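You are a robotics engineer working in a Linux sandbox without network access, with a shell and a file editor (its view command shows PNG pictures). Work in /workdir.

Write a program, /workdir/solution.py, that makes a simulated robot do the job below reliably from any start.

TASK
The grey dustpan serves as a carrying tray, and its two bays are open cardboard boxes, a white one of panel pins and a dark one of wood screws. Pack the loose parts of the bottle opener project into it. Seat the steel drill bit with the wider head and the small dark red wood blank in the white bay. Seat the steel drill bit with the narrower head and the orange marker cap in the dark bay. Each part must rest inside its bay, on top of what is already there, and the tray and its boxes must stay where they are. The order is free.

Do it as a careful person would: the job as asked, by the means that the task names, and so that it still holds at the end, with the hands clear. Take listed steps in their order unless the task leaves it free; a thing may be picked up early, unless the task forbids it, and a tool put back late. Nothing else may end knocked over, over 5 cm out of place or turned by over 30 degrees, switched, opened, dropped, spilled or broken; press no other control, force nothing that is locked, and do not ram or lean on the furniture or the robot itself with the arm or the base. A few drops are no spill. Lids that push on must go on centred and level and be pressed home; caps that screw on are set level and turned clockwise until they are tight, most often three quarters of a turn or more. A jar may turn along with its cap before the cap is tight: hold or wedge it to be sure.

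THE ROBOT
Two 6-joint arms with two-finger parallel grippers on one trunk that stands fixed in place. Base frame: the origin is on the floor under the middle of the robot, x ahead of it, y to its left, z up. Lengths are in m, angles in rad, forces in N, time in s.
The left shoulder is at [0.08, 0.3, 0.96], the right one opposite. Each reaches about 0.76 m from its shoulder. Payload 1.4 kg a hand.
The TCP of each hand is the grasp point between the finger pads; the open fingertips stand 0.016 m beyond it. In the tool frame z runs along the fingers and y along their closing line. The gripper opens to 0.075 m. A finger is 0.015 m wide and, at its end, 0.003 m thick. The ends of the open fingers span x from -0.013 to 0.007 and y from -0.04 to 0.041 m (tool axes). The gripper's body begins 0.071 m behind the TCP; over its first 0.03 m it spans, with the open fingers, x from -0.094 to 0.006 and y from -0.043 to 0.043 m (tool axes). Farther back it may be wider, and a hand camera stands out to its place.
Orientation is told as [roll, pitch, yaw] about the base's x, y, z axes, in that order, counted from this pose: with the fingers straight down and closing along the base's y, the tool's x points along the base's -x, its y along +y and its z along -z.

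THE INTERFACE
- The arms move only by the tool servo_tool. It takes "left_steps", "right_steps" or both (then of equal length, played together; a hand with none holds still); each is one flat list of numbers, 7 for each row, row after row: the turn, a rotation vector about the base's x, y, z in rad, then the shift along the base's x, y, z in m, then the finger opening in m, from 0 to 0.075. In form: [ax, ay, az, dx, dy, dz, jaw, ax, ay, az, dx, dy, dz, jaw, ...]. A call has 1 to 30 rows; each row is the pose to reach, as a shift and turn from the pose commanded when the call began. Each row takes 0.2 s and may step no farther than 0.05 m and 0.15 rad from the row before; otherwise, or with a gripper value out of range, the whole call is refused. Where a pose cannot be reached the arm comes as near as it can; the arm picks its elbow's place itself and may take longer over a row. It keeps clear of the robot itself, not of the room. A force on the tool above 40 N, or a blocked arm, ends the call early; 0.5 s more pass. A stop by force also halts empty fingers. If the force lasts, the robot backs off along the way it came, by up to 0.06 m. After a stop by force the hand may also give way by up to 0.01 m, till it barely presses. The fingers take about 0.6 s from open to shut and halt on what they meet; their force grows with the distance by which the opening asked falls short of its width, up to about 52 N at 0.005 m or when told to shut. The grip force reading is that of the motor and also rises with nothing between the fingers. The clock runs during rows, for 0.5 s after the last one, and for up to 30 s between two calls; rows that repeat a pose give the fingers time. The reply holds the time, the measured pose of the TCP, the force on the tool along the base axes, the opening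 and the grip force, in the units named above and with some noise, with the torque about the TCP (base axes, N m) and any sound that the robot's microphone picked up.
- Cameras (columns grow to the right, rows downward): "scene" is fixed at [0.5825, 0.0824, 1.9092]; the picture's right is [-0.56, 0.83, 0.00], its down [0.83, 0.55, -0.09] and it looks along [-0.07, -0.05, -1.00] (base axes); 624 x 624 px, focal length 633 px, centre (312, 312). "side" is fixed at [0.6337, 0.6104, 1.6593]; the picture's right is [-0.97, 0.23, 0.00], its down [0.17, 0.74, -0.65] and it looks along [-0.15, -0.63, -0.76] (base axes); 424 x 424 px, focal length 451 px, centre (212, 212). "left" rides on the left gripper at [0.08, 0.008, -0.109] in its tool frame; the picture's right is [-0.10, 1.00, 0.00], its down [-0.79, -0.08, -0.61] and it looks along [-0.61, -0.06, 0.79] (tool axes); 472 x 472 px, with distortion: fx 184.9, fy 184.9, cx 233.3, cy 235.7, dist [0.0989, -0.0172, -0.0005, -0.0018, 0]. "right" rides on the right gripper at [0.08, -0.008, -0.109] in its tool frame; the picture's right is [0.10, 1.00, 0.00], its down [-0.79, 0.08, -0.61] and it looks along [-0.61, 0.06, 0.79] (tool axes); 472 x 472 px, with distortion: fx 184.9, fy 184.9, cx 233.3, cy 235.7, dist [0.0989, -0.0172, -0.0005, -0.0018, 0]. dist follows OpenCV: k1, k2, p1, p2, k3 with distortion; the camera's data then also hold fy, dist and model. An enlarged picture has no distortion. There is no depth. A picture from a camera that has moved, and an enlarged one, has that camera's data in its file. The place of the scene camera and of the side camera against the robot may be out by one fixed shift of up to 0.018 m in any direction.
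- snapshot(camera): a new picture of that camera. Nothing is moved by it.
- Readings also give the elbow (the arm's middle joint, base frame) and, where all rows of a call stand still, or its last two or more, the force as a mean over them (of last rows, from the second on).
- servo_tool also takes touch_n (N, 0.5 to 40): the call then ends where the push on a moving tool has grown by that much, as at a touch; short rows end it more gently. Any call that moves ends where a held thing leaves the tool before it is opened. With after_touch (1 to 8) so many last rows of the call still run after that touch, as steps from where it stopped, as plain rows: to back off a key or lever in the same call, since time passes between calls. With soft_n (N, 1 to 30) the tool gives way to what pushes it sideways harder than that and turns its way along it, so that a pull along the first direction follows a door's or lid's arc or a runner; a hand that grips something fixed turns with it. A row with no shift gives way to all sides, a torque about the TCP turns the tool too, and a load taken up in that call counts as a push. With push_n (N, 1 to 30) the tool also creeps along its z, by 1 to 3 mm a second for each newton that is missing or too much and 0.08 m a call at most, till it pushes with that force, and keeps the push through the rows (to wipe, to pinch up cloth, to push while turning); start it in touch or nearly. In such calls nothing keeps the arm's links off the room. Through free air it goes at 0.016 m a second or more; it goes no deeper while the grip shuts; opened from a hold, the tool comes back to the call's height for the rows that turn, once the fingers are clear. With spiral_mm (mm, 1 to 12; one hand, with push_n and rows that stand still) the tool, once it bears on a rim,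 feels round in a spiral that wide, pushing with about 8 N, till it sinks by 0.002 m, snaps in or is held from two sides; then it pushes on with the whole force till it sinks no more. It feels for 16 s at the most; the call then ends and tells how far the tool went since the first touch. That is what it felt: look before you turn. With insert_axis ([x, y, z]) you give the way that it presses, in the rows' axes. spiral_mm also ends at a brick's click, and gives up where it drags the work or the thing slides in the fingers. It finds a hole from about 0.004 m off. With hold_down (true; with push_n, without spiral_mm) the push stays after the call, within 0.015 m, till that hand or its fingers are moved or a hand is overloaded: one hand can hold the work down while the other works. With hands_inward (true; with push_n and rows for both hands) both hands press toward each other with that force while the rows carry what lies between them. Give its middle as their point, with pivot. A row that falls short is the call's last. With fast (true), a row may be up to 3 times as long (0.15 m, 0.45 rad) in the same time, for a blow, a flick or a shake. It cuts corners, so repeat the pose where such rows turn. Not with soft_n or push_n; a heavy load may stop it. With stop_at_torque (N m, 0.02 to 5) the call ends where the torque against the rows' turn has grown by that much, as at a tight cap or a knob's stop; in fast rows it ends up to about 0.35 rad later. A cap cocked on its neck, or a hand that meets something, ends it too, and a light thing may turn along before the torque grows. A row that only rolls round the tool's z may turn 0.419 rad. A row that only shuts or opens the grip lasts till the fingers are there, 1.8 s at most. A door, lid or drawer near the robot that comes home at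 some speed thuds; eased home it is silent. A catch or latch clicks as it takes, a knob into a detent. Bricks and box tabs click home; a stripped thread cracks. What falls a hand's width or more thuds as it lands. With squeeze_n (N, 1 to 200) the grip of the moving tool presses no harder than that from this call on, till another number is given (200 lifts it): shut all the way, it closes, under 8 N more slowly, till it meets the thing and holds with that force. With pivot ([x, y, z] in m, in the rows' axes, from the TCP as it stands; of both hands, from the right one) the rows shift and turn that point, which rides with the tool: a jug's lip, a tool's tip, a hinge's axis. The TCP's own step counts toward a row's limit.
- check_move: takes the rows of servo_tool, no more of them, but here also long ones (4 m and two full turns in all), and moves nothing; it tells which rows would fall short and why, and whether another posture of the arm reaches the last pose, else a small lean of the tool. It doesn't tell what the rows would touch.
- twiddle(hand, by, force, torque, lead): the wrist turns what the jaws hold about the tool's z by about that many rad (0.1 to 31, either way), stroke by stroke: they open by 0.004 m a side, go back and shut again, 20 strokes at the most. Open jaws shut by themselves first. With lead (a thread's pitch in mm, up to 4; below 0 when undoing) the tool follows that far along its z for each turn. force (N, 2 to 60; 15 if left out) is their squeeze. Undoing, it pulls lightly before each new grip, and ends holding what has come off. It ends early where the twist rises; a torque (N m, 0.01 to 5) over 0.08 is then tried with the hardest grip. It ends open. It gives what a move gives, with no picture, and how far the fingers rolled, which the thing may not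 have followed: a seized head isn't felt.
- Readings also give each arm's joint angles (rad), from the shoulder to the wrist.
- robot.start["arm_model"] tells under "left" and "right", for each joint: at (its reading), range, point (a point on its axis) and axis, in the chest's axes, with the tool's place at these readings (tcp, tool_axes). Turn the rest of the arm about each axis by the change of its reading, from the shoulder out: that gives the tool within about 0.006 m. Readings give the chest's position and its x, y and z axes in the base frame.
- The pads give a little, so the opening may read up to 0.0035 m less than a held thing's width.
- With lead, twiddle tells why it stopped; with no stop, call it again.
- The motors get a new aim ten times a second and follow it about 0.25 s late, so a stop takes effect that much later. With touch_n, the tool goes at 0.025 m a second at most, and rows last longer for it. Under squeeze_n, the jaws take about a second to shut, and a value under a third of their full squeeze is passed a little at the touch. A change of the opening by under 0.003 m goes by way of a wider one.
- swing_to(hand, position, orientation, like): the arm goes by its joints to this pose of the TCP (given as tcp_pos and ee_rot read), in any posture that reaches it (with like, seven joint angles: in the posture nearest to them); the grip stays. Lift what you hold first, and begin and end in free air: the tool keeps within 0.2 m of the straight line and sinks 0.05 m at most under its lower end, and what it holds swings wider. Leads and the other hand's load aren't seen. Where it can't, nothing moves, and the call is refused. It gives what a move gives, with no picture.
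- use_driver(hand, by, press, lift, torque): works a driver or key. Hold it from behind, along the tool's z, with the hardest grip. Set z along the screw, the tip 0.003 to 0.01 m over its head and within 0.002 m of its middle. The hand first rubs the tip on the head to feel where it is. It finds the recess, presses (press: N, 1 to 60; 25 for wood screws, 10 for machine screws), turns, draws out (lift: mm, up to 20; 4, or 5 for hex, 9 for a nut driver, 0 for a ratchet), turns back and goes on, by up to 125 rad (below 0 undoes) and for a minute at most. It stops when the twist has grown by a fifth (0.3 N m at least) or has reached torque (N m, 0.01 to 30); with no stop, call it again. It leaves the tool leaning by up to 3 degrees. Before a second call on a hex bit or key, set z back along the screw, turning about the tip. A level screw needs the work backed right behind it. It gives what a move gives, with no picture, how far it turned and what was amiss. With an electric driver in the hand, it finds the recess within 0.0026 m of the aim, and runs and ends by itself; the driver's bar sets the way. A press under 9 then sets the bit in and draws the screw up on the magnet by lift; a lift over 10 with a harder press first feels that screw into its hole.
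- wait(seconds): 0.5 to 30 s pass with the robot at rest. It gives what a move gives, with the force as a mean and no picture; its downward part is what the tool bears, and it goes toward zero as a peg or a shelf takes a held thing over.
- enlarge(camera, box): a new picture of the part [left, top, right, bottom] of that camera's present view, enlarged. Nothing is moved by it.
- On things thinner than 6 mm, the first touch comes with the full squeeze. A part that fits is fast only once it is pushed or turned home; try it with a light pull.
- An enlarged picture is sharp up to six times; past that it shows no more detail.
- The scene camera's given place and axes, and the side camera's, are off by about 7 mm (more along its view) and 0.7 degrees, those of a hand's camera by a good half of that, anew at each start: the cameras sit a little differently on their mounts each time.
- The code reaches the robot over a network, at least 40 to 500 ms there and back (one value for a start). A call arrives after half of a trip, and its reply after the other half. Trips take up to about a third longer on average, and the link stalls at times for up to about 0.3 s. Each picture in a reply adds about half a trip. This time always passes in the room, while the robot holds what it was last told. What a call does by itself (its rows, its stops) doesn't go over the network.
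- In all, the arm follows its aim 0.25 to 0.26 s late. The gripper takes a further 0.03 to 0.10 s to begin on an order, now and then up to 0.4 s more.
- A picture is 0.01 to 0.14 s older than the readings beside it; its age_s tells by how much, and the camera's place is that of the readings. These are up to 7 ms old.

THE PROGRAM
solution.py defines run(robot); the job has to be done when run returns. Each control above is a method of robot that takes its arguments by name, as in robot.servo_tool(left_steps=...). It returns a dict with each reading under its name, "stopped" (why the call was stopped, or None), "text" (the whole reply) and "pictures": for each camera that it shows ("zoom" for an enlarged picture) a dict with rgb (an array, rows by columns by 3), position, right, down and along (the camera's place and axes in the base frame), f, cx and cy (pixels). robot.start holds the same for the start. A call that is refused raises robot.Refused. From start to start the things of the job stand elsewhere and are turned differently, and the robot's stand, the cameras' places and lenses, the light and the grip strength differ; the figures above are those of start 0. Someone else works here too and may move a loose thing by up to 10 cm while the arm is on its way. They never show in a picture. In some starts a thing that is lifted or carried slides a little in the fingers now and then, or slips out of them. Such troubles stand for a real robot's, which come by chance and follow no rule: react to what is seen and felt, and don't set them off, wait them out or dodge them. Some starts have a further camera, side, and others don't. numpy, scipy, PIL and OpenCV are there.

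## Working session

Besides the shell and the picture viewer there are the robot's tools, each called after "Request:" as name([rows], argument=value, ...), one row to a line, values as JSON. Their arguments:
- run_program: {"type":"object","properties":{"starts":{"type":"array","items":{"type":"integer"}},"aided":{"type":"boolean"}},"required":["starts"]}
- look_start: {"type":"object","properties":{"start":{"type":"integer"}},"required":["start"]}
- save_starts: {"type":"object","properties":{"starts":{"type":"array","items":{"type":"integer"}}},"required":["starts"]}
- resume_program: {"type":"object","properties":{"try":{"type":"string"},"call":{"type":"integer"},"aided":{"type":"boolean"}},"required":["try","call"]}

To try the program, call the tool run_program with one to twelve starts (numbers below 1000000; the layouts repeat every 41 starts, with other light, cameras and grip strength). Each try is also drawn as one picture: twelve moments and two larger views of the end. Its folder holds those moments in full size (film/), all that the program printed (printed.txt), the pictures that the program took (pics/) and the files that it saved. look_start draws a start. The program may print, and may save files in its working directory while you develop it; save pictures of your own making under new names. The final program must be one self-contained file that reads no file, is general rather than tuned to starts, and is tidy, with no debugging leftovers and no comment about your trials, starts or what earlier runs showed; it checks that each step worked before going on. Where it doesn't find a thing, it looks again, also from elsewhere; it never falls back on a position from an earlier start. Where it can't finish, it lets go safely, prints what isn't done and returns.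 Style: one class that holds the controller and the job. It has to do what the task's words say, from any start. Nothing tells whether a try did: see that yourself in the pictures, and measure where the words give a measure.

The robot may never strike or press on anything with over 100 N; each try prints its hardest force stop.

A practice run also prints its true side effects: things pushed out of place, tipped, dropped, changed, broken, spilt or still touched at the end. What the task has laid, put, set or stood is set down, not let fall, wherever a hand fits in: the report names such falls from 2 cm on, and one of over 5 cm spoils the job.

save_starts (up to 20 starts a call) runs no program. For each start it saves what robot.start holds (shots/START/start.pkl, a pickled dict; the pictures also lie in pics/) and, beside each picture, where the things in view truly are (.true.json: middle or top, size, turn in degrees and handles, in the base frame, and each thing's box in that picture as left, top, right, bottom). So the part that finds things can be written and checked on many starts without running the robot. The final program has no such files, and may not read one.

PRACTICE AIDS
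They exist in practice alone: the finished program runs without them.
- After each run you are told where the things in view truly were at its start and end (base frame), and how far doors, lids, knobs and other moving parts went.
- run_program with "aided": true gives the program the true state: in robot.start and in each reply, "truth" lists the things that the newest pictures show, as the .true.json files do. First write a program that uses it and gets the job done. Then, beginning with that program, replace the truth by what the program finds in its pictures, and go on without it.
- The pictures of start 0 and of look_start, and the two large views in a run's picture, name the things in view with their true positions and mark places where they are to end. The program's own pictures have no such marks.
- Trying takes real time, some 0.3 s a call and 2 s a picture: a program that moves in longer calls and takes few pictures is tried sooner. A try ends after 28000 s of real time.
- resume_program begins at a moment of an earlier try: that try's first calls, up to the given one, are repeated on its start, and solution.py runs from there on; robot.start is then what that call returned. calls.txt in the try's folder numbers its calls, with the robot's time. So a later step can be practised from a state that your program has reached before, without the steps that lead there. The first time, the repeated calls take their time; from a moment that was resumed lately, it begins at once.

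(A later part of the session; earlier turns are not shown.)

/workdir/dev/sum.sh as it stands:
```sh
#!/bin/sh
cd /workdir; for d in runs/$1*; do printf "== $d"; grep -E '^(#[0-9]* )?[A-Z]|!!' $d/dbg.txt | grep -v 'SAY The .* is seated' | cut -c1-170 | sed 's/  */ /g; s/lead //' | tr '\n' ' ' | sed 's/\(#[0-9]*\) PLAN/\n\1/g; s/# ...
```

```bash
cd /workdir && dev/sum.sh 025
```

```text
== runs/025_start207
#42 wide [-32 158 912]t99 l w10 1 6 tilt [11] [6 -7 -14] [170 -30 27] #71 SLID 0.51 4.7 [-5] [8 -1 995]t114 #79 FAULT prop #88 LEAD [-1 -17 9] #89 BLOCKED 10 [8.8] [-1 -5 3] [-5 -21 949]t120 LETGO [-5 -21 949]t120 [-7 -24 942]t135 #99 FOUND wide False [-11 -32 952] t138 [-7 -24 942]t135 
#102 wide [-7 -24 942]t135 l w10 36 6 tilt [57] [6 -6 -14] [164 -32 11] #102 TURN 12[26 34 75][-69 176 -38] #137 LEAD [3 -1 21] #138 BLOCKED 13 [4.7] [1 0 7] [-84 150 920]t87 LETGO [-84 150 920]t87 [-85 152 912]t99 #145 FOUND wide True [-87 149 913] t99 [-85 152 912]t99 
#148 wide [-85 152 912]t99 l w10 2 4 tilt [22] [8 -5 -19] [166 -31 22] LETGO [9 7 937]t120 [8 7 919]t99 SEATED [5 6 920] [8 7 919]t99 
#190 wood [-63 261 910]t0 l w21 0 6 tilt [16] [16 -6 -14] [-9 23 -16] #208 FAULT mid SAY Setback (wood blank): injected LETGO [18 12 924]t47 [18 12 924]t47 SEATED [15 14 918] [18 12 924]t47 
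#219 narr [13 -118 908]t94 r w10 1 5 tilt [36] [6 -7 -17] [170 -30 31] #249 FAULT prop #260 LEAD [13 0 26] #261 BLOCKED 12 [13.4] [4 -1 8] [7 -15 949]t123 LETGO [7 -15 949]t123 [5 -21 941]t133 #271 FOUND narr False [2 -18 943] t132 [5 -21 941]t133 
#272 narr [5 -21 941]t133 r w10 42 5 tilt [24] [6 -7 -18] [176 -32 -3] #272 TURN None SAY Setback (narrow drill bit): that is out of the arm's reach #279 FOUND narr False [2 -18 943] t132 [5 -21 941]t133 
#280 narr [5 -21 941]t133 r w10 47 5 tilt [21] [6 -7 -18] [176 -32 2] #280 TURN None SAY Setback (narrow drill bit): that is out of the arm's reach #287 FOUND narr False [2 -18 943] t132 [5 -21 941]t133 
#288 narr [5 -21 941]t133 r w10 42 5 tilt [24] [6 -7 -18] [176 -32 -3] #288 TURN None SAY Setback (narrow drill bit): that is out of the arm's reach #295 FOUND narr False [2 -18 943] t132 [5 -21 941]t133 
#296 narr [5 -21 941]t133 r w10 42 5 tilt [24] [6 -7 -18] [176 -32 -3] #296 TURN None SAY Setback (narrow drill bit): that is out of the arm's reach #303 FOUND narr False [2 -18 943] t132 [5 -21 941]t133 
#304 narr [5 -21 941]t133 r w10 48 5 tilt [21] [6 -7 -18] [176 -32 2] #304 TURN None SAY Setback (narrow drill bit): that is out of the arm's reach #311 FOUND narr False [2 -18 943] t132 [5 -21 941]t133 
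#312 narr [5 -21 941]t133 r w10 46 5 tilt [24] [6 -7 -18] [176 -32 -3] #312 TURN None SAY Setback (narrow drill bit): that is out of the arm's reach #319 FOUND narr False [2 -18 943] t132 [5 -21 941]t133 
#320 narr [5 -21 941]t133 r w10 47 5 tilt [21] [6 -7 -18] [176 -32 2] #320 TURN None SAY Setback (narrow drill bit): that is out of the arm's reach #327 FOUND narr False [2 -18 943] t132 [5 -21 941]t133 
#328 narr [5 -21 941]t133 r w10 41 5 tilt [24] [6 -7 -18] [176 -32 -3] #328 TURN None SAY Setback (narrow drill bit): that is out of the arm's reach #335 FOUND narr False [2 -18 943] t132 [5 -21 941]t133 
#336 narr [5 -21 941]t133 r w10 48 5 tilt [21] [6 -7 -18] [176 -32 2] #336 TURN None SAY Setback (narrow drill bit): that is out of the arm's reach #343 FOUND narr False [2 -18 943] t132 [5 -21 941]t133 
#344 mark [-99 -143 906]t90 r w13 1 9 tilt [16] [11 1 -7] [147 15 12] #365 FAULT mid SAY Setback (marker cap): injected LETGO [57 -17 910]t90 [57 -17 910]t90 #378 FOUND narr False [2 -18 943] t132 [5 -21 941]t133 #378 FOUND mark False [56 -18 909] t90 [57 -17 910]t90 
#378 mark [57 -17 910]t90 r w13 209 7 tilt [56] [15 0 -11] [145 -25 7] SAY Setback (marker cap): there is no safe way to take it #384 FOUND narr False [2 -18 943] t132 [5 -21 941]t133 #384 FOUND mark False [56 -18 909] t90 [57 -17 910]t90 
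#384 mark [57 -17 910]t90 r w13 207 8 tilt [37] [18 -12 -17] [178 -42 26] SAY Setback (marker cap): there is no safe way to take it #390 FOUND narr False [2 -18 943] t132 [5 -21 941]t133 #390 FOUND mark False [56 -18 909] t90 [57 -17 910]t90 
#390 mark [57 -17 910]t90 r w13 216 6 tilt [56] [15 0 -13] [148 -18 -8] SAY Setback (marker cap): there is no safe way to take it #396 FOUND narr False [2 -18 943] t132 [5 -21 941]t133 #396 FOUND mark False [56 -18 909] t90 [57 -17 910]t90 
#396 mark [57 -17 910]t90 r w13 215 8 tilt [56] [19 0 -10] [148 -27 13] SAY Setback (marker cap): there is no safe way to take it #402 FOUND narr False [2 -18 943] t132 [5 -21 941]t133 #402 FOUND mark False [56 -18 909] t90 [57 -17 910]t90 
#402 mark [57 -17 910]t90 r w13 213 7 tilt [56] [21 -10 -20] [187 -38 28] SAY Setback (marker cap): there is no safe way to take it #408 FOUND narr False [2 -18 943] t132 [5 -21 941]t133 #408 FOUND mark False [56 -18 909] t90 [57 -17 910]t90 
#408 mark [57 -17 910]t90 r w13 209 7 tilt [56] [16 0 -11] [146 -24 6] SAY Setback (marker cap): there is no safe way to take it #414 FOUND narr False [2 -18 943] t132 [5 -21 941]t133 #414 FOUND mark False [56 -18 909] t90 [57 -17 910]t90 
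#414 mark [57 -17 910]t90 r w13 207 7 tilt [56] [15 0 -11] [147 -26 9] SAY Setback (marker cap): there is no safe way to take it #420 FOUND narr False [2 -18 943] t132 [5 -21 941]t133 #420 FOUND mark False [56 -18 909] t90 [57 -17 910]t90 
#420 mark [57 -17 910]t90 r w13 210 6 tilt [57] [14 0 -14] [148 -18 -11] SAY Setback (marker cap): there is no safe way to take it #426 FOUND narr False [2 -18 943] t132 [5 -21 941]t133 #426 FOUND mark False [56 -18 909] t90 [57 -17 910]t90 
#426 mark [57 -17 910]t90 r w13 205 7 tilt [56] [14 0 -11] [146 -26 8] SAY Setback (marker cap): there is no safe way to take it #432 FOUND narr False [2 -18 943] t132 [5 -21 941]t133 #432 FOUND mark False [56 -18 909] t90 [57 -17 910]t90 SAY The narrow drill bit is NOT known to be seated in the dark bay. SAY The marker cap is NOT known to be seated in the dark bay. CPU 196 
== runs/025_start208
#42 wide [-32 158 912]t99 l w10 1 5 tilt [6] [6 -2 -16] [183 -31 3] #68 FAULT prop #76 LEAD [-1 -7 20] #77 BLOCKED 9 [12.8] [-1 -4 8] [4 -19 949]t122 LETGO [4 -19 949]t122 [4 -23 941]t133 #87 FOUND wide False [-2 -25 949] t138 [4 -23 941]t133 
#90 wide [4 -23 941]t133 l w10 2 4 tilt [60] [7 -5 -20] [165 -28 13] #90 TURN 7[38 -5 0][-75 172 -35] LETGO [-75 148 914]t96 [-73 149 912]t99 #137 FOUND wide True [-72 149 913] t99 [-73 149 912]t99 
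#140 wide [-73 149 912]t99 l w10 1 5 tilt [6] [6 -2 -16] [181 -30 6] LETGO [4 7 939]t118 [4 7 919]t100 SEATED [2 6 920] [4 7 919]t100 
#183 wood [178 167 910]t0 l w21 3 4 tilt [52] [14 -1 -14] [180 2 2] #201 SLID 0.68 2.9 [-3] [38 168 986]t6 #201 FAULT mid SAY Setback (wood blank): injected LETGO [61 166 910]t180 [61 166 910]t180 #211 FOUND wood True [62 165 911] t90 [61 166 910]t180 
#213 wood [61 166 910]t180 l w56 3 9 tilt [20] [11 8 -1] [186 -2 1] #241 SLID 0.68 3.1 [-1] [-6 10 980]t172 LETGO [-7 12 954]t180 [-16 12 918]t90 SEATED [-16 12 918] [-16 12 918]t90 
#259 narr [13 -118 908]t94 r w10 1 5 tilt [36] [6 -6 -19] [174 -30 26] #284 FAULT prop #294 LEAD [4 -19 23] #295 BLOCKED 11 [14.8] [2 -7 7] [3 -20 947]t122 LETGO [3 -20 947]t122 [2 -21 942]t134 #305 FOUND narr False [-1 -21 943] t132 [2 -21 942]t134 
#306 narr [2 -21 942]t134 l w10 4 5 tilt [43] [5 -4 -18] [167 -31 5] #306 TURN None #322 SLID 0.44 4.9 [5] [0 -22 973]t133 #331 SLID 0.24 0.4 [0] [6 -6 990]t124 SAY Setback (narrow drill bit): how it sits in the fingers isn't to be seen #338 LEAD [10 18 17] #339 BLOCKED 6 [52.6] [3 4 4] [13 13 982]t117  !! 340 None {'heard': 'thud'} LETGO [13 13 982]t117 [12 11 940]t57 #349 FOUND narr False [11 9 940] t60 [12 11 940]t57 
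#350 narr [12 11 940]t57 l w10 41 21 tilt [34] [-4 -2 -14] [162 19 -10] #350 TURN None LETGO [5 -2 942]t67 [18 2 915]t94 SEATED [2 -3 915] [18 2 915]t94 
#393 mark [-99 -142 906]t90 r w13 0 2 tilt [4] [-2 -10 -21] [186 11 23] #412 FAULT mid SAY Setback (marker cap): injected LETGO [122 -119 907]t90 [122 -119 907]t90 #422 FOUND mark True [119 -123 907] t90 [122 -119 907]t90 
#422 mark [122 -119 907]t90 r w13 4 1 tilt [36] [11 -7 -28] [170 -1 1] LETGO [6 13 929]t91 [1 12 913]t90 SEATED [5 11 914] [1 12 913]t90 CPU 130 
== runs/025_start209
#42 wide [-32 158 912]t99 l w10 3 10 tilt [30] [-4 -6 -3] [15 -22 -48] #65 FAULT prop #74 LEAD [8 13 27] #75 BLOCKED 10 [10.5] [3 4 9] [9 18 961]t114 LETGO [9 18 961]t114 [19 24 942]t134 #85 FOUND wide False [16 24 946] t138 [19 24 942]t134 
#88 wide [19 24 942]t134 r w10 213 10 tilt [56] [-5 -7 -6] [16 -28 -10] #88 TURN None SAY Setback (wide drill bit): there is no safe way to take it #94 FOUND wide False [15 23 946] t138 [19 24 942]t134 
#97 wide [19 24 942]t134 r w10 220 9 tilt [60] [-5 -6 -5] [16 -25 -9] #97 TURN None SAY Setback (wide drill bit): there is no safe way to take it #103 FOUND wide False [16 24 946] t138 [19 24 942]t134 
#106 wide [19 24 942]t134 r w10 215 10 tilt [56] [-5 -7 -6] [16 -28 -10] #106 TURN None SAY Setback (wide drill bit): there is no safe way to take it #112 FOUND wide False [16 24 946] t138 [19 24 942]t134 
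#115 wide [19 24 942]t134 r w10 211 10 tilt [56] [-5 -7 -6] [16 -28 -10] #115 TURN None SAY Setback (wide drill bit): there is no safe way to take it #121 FOUND wide False [16 24 946] t138 [19 24 942]t134 
#124 wide [19 24 942]t134 r w10 207 10 tilt [56] [-5 -7 -6] [16 -28 -10] #124 TURN None SAY Setback (wide drill bit): there is no safe way to take it #130 FOUND wide False [16 24 946] t138 [19 24 942]t134 
#133 wide [19 24 942]t134 r w10 203 10 tilt [56] [-5 -7 -6] [16 -28 -10] #133 TURN None SAY Setback (wide drill bit): there is no safe way to take it #139 FOUND wide False [16 24 946] t138 [19 24 942]t134 
#142 wide [19 24 942]t134 r w10 213 10 tilt [56] [-5 -7 -6] [16 -28 -10] #142 TURN None SAY Setback (wide drill bit): there is no safe way to take it #148 FOUND wide False [16 24 946] t138 [19 24 942]t134 
#151 wide [19 24 942]t134 r w10 214 10 tilt [56] [-5 -7 -6] [16 -28 -10] #151 TURN None SAY Setback (wide drill bit): there is no safe way to take it #157 FOUND wide False [16 24 946] t138 [19 24 942]t134 
#160 wide [19 24 942]t134 r w10 215 10 tilt [56] [-5 -7 -6] [16 -28 -10] #160 TURN None SAY Setback (wide drill bit): there is no safe way to take it #166 FOUND wide False [16 24 946] t138 [19 24 942]t134 
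#169 wood [-37 267 910]t0 l w56 4 8 tilt [40] [-2 9 -2] [180 1 16] #186 FAULT mid SAY Setback (wood blank): injected LETGO [2 -36 918]t90 [2 -36 918]t90 #199 FOUND wide False [16 24 946] t138 [19 24 942]t134 SEATED [10 28 918] [2 -36 918]t90 
#201 narr [13 -118 908]t94 r w10 1 7 tilt [32] [-6 -3 -16] [18 -29 -32] #228 FAULT prop #241 LEAD [13 -15 13] #242 BLOCKED 14 [10.1] [4 -5 5] [1 8 949]t117 LETGO [1 8 949]t117 [-4 6 938]t127 #252 FOUND wide False [16 24 946] t138 [19 24 942]t134 #256 FOUND narr False [-6 8 940] t126 [-4 6 938]t127 
#257 narr [-4 6 938]t127 r w10 111 9 tilt [36] [-4 -7 -11] [9 -29 -2] #257 TURN None SAY Setback (narrow drill bit): there is no safe way to take it #263 FOUND wide False [16 24 946] t138 [19 24 942]t134 #267 FOUND narr False [-2 0 930] t114 [-4 6 938]t127 
#268 narr [-4 6 938]t127 r w10 135 11 tilt [38] [-4 -10 -10] [3 -28 3] #268 TURN None SAY Setback (narrow drill bit): there is no safe way to take it #274 FOUND wide False [16 24 946] t138 [19 24 942]t134 #278 FOUND narr False [-6 8 940] t126 [-4 6 938]t127 
#279 narr [-4 6 938]t127 r w10 111 11 tilt [33] [-4 -8 -11] [9 -32 -4] #279 TURN None SAY Setback (narrow drill bit): there is no safe way to take it #285 FOUND wide False [16 24 946] t138 [19 24 942]t134 #289 FOUND narr False [-6 8 940] t126 [-4 6 938]t127 
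#290 narr [-4 6 938]t127 r w10 116 9 tilt [36] [-4 -7 -11] [9 -29 -2] #290 TURN None SAY Setback (narrow drill bit): there is no safe way to take it #296 FOUND wide False [16 24 946] t138 [19 24 942]t134 #300 FOUND narr False [-6 8 940] t126 [-4 6 938]t127 
#301 narr [-4 6 938]t127 r w10 116 9 tilt [36] [-4 -7 -11] [9 -29 -2] #301 TURN None SAY Setback (narrow drill bit): there is no safe way to take it #307 FOUND wide False [16 24 946] t138 [19 24 942]t134 #311 FOUND narr False [-6 8 940] t126 [-4 6 938]t127 
#312 narr [-4 6 938]t127 r w10 117 9 tilt [36] [-4 -7 -11] [9 -29 -2] #312 TURN None SAY Setback (narrow drill bit): there is no safe way to take it #318 FOUND wide False [16 24 946] t138 [19 24 942]t134 #322 FOUND narr False [-6 8 940] t126 [-4 6 938]t127 
#323 narr [-4 6 938]t127 r w10 115 9 tilt [36] [-4 -7 -11] [9 -29 -2] #323 TURN None SAY Setback (narrow drill bit): there is no safe way to take it #329 FOUND wide False [16 24 946] t138 [19 24 942]t134 #333 FOUND narr False [-6 8 940] t126 [-4 6 938]t127 
#334 narr [-4 6 938]t127 r w10 117 9 tilt [36] [-4 -7 -11] [9 -29 -2] #334 TURN None SAY Setback (narrow drill bit): there is no safe way to take it #340 FOUND wide False [16 24 946] t138 [19 24 942]t134 #344 FOUND narr False [-6 8 940] t126 [-4 6 938]t127 
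#345 narr [-4 6 938]t127 r w10 116 11 tilt [33] [-4 -8 -11] [9 -32 -4] #345 TURN None SAY Setback (narrow drill bit): there is no safe way to take it #351 FOUND wide False [16 24 946] t138 [19 24 942]t134 #355 FOUND narr False [-6 8 940] t126 [-4 6 938]t127 
#356 mark [-99 -143 906]t90 r w13 1 9 tilt [16] [-8 -12 -4] [0 12 -39] #374 FAULT mid SAY Setback (marker cap): injected LETGO [42 -85 907]t90 [42 -85 907]t90 #387 FOUND wide False [14 26 949] t138 [19 24 942]t134 #391 FOUND narr False [-6 8 940] t126 [-4 5 938]t127 #392 FOUND mark True [40 -84 907] t90 [42 -85 907]t90 
#392 mark [42 -85 907]t90 r w13 6 5 tilt [48] [-7 -11 -16] [178 -21 32] LETGO [12 -10 940]t74 [22 -13 913]t90 #432 FOUND wide False [16 24 946] t138 [19 24 942]t134 #436 LOST narr [-5 1 915]t94 SEATED [11 -6 914] [22 -13 913]t90 SAY The wide drill bit is NOT known to be seated in the white bay. SAY The narrow drill bit is NOT known to be seated in the dark bay. CPU 240 
== runs/025_start211
#43 wide [-32 158 912]t99 l w10 2 7 tilt [20] [5 -4 -10] [164 -23 51] #68 FAULT prop #76 LEAD [0 -19 7] #77 BLOCKED 9 [20.0] [-3 -5 1] [2 -23 956]t114 LETGO [2 -23 956]t114 [-4 -23 942]t134 #87 FOUND wide False [-6 -22 946] t138 [-4 -23 942]t134 
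#90 wide [-4 -23 942]t134 l w10 66 8 tilt [63] [3 -8 -7] [168 -24 6] #90 TURN None #107 LEAD [4 -2 23] #108 BLOCKED 9 [26.3] [1 -1 8]  SAY Setback (wide drill bit): the fingers don't get down to it #116 FOUND wide False [-6 -25 946] t138 [-4 -23 942]t134 
#119 wide [-4 -23 942]t134 l w10 54 6 tilt [55] [6 -8 -11] [173 -29 7] #119 TURN 14[39 11 -7][-68 171 -32] #137 LEAD [10 -5 22] #138 BLOCKED 10 [13.0] [2 -1 7]  SAY Setback (wide drill bit): the fingers don't get down to it #146 FOUND wide False [-6 -23 946] t138 [-3 -23 942]t134 
#149 wide [-3 -23 942]t134 l w10 49 7 tilt [55] [3 -9 -12] [167 -31 8] #149 TURN 14[33 24 34][-68 170 -32] #166 LEAD [9 -5 24] #167 BLOCKED 9 [11.3] [2 -1 8]  SAY Setback (wide drill bit): the fingers don't get down to it #175 FOUND wide False [-9 -26 949] t138 [-3 -23 942]t134 
#178 wide [-3 -23 942]t134 l w10 52 6 tilt [56] [7 -8 -14] [166 -29 3] #178 TURN 14[23 41 39][-65 232 -35] #195 LEAD [7 2 24] #196 BLOCKED 9 [9.8] [2 0 8]  SAY Setback (wide drill bit): the fingers don't get down to it #204 FOUND wide False [-7 -24 946] t138 [-4 -23 942]t134 
#207 wide [-4 -23 942]t134 l w10 60 6 tilt [65] [6 -11 -13] [169 -29 14] #207 TURN 15[26 33 61][-68 170 -32] #223 LEAD [5 -2 22] #224 BLOCKED 9 [13.0] [2 -1 7]  SAY Setback (wide drill bit): the fingers don't get down to it #232 FOUND wide False [-6 -23 946] t138 [-4 -22 942]t134 
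#235 wide [-4 -22 942]t134 l w10 49 6 tilt [55] [6 -10 -14] [169 -28 8] #235 TURN 14[39 10 -7][-67 170 -32] #252 LEAD [6 -6 24] #253 BLOCKED 9 [11.3] [2 -2 8]  SAY Setback (wide drill bit): the fingers don't get down to it #261 FOUND wide False [-6 -23 946] t138 [-4 -22 942]t134 
#264 wide [-4 -22 942]t134 l w10 49 6 tilt [55] [6 -8 -10] [169 -27 9] #264 TURN 14[39 11 -7][-67 170 -32] #284 LEAD [8 -5 20] #285 BLOCKED 10 [12.6] [2 -2 7]  SAY Setback (wide drill bit): the fingers don't get down to it #293 FOUND wide False [-7 -23 946] t138 [-4 -23 942]t134 
#296 wide [-4 -23 942]t134 l w10 56 6 tilt [55] [5 -9 -12] [169 -30 7] #296 TURN 14[32 25 34][-67 169 -32] #313 LEAD [9 -5 23] #314 BLOCKED 8 [12.5] [2 -1 8]  SAY Setback (wide drill bit): the fingers don't get down to it #322 FOUND wide False [-6 -23 946] t138 [-4 -23 942]t134 
#325 wide [-4 -23 942]t134 l w10 47 6 tilt [50] [5 -10 -13] [170 -31 13] #325 TURN 12[24 35 61][-70 228 -30] #343 LEAD [6 -4 21] #344 BLOCKED 8 [12.2] [4 -3 6]  SAY Setback (wide drill bit): the fingers don't get down to it #352 FOUND wide False [-6 -22 946] t138 [-4 -23 942]t134 
#355 wood [59 303 910]t0 l w21 2 9 tilt [44] [10 -7 -9] [13 19 -1] #372 FAULT mid SAY Setback (wood blank): injected LETGO [135 125 911]t90 [135 125 911]t90 #385 FOUND wide False [-6 -23 946] t138 [-4 -23 942]t134 #386 FOUND wood True [136 126 911] t90 [135 125 911]t90 
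#388 wood [135 125 911]t90 l w56 157 16 tilt [56] [10 -7 1] [190 -19 -18] #388 PULL 9 4.0 [-84 32 0] #399 LEAD [3 -1 20] #399 BLOCKED 4 [10.5] [3 -1 20]  #408 FOUND wide False [-6 -23 946] t138 [-4 -23 942]t134 #409 FOUND wood True [58 150 911] t90 [59 149 911]t90 
#411 wood [59 149 911]t90 l w56 4 9 tilt [40] [-2 -12 -21] [179 -1 7] #438 SLID 0.66 2.7 [0] [16 7 975]t81 #448 LEAD [5 1 26] #449 BLOCKED 5 [28.3] [1 1 9] [18 4 958]t83 #467 LEAD [3 6 19] #468 BLOCKED 6 [13.6] [1 2 6] [16 8 943]t84 LETGO [16 8 943]t84 [16 10 918]t90 #478 FOUND wide False [-6 -25 946] t138 [-3 -23 942]t134 SEATED [16 8 918] [16 10 918]t90 
#480 narr [13 -118 908]t94 r w10 2 6 tilt [32] [5 -8 -14] [183 -28 38] #506 FAULT prop #514 LEAD [4 -4 20] #515 BLOCKED 9 [9.6] [2 -2 7] [15 -17 948]t118 LETGO [15 -17 948]t118 [10 -19 941]t133 #525 FOUND wide False [-7 -25 946] t138 [-3 -23 942]t134 #529 FOUND narr False [7 -20 943] t132 [10 -19 941]t133 
#530 narr [10 -19 941]t133 l w10 135 18 tilt [65] [2 -5 -4] [164 -19 15] #530 TURN None SAY Setback (narrow drill bit): there is no safe way to take it #536 FOUND wide False [-6 -24 946] t138 [-3 -23 942]t134 #540 FOUND narr False [7 -20 943] t132 [10 -19 941]t133 
#541 narr [10 -19 941]t133 l w10 134 18 tilt [65] [3 -4 -4] [183 -25 8] #541 TURN None SAY Setback (narrow drill bit): there is no safe way to take it #547 FOUND wide False [-7 -25 946] t138 [-3 -23 942]t134 #551 FOUND narr False [7 -20 943] t132 [10 -19 941]t133 
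#552 narr [10 -19 941]t133 l w10 140 19 tilt [65] [1 -2 -2] [161 -19 15] #552 TURN None SAY Setback (narrow drill bit): there is no safe way to take it #558 FOUND wide False [-7 -25 946] t138 [-3 -23 942]t134 #562 FOUND narr False [7 -20 943] t132 [10 -19 941]t133 
#563 narr [10 -19 941]t133 l w10 134 17 tilt [65] [2 -10 -5] [178 -23 11] #563 TURN None SAY Setback (narrow drill bit): there is no safe way to take it #569 FOUND wide False [-6 -24 946] t138 [-3 -23 942]t134 #573 FOUND narr False [7 -20 943] t132 [10 -19 941]t133 
#574 narr [10 -19 941]t133 l w10 134 18 tilt [65] [3 -4 -4] [183 -25 8] #574 TURN None SAY Setback (narrow drill bit): there is no safe way to take it #580 FOUND wide False [-6 -24 946] t138 [-3 -23 942]t134 #584 FOUND narr False [7 -20 943] t132 [10 -19 941]t133 
#585 narr [10 -19 941]t133 l w10 134 18 tilt [65] [3 -4 -4] [183 -25 8] #585 TURN None SAY Setback (narrow drill bit): there is no safe way to take it #591 FOUND wide False [-6 -24 946] t138 [-3 -23 942]t134 #595 FOUND narr False [7 -20 943] t132 [10 -19 941]t133 
#596 narr [10 -19 941]t133 l w10 167 20 tilt [61] [1 -2 -3] [161 -21 16] #596 TURN None SAY Setback (narrow drill bit): there is no safe way to take it #602 FOUND wide False [-6 -24 946] t138 [-3 -23 942]t134 #606 FOUND narr False [7 -20 943] t132 [10 -19 941]t133 
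#607 narr [10 -19 941]t133 l w10 134 18 tilt [65] [2 -2 -3] [163 -19 15] #607 TURN None SAY Setback (narrow drill bit): there is no safe way to take it #613 FOUND wide False [-6 -25 946] t138 [-3 -23 942]t134 #617 FOUND narr False [7 -20 943] t132 [10 -19 941]t133 
#618 narr [10 -19 941]t133 l w10 134 18 tilt [65] [2 -5 -4] [164 -19 15] #618 TURN None SAY Setback (narrow drill bit): there is no safe way to take it #624 FOUND wide False [-6 -24 946] t138 [-3 -23 942]t134 #628 FOUND narr False [7 -20 943] t132 [10 -19 941]t133 
#629 mark [-99 -143 906]t90 r w13 0 10 tilt [16] [10 4 -5] [174 -14 31] #650 FAULT mid SAY Setback (marker cap): injected LETGO [79 -103 907]t90 [79 -103 907]t90 #663 FOUND wide False [-6 -24 946] t138 [-3 -23 942]t134 #667 FOUND narr False [7 -20 943] t132 [10 -19 941]t133 #668 FOUND mark True [80 -106 907] t90 [79 -103 907]t90 
#668 mark [79 -103 907]t90 r w13 30 7 tilt [53] [-1 8 -7] [0 19 -20] #668 PULL 6 4.0 [-34 -20 0] #692 FOUND wide False [-6 -24 946] t138 [-3 -23 942]t134 #696 FOUND narr False [7 -20 943] t132 [10 -19 941]t133 #697 FOUND mark True [42 -110 907] t90 [42 -107 907]t90 
#697 mark [42 -107 907]t90 r w13 7 7 tilt [52] [12 0 -6] [-34 6 -6] LETGO [-3 8 944]t84 [-22 18 913]t90 #739 FOUND wide False [-7 -24 946] t138 [-3 -23 942]t134 #743 FOUND narr False [8 -20 943] t132 [10 -19 941]t133 SEATED [0 12 914] [-22 18 913]t90 SAY The wide drill bit is NOT known to be seated in the white bay. SAY The narrow drill bit is NOT known to be seated in the dark bay. CPU 372 
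```

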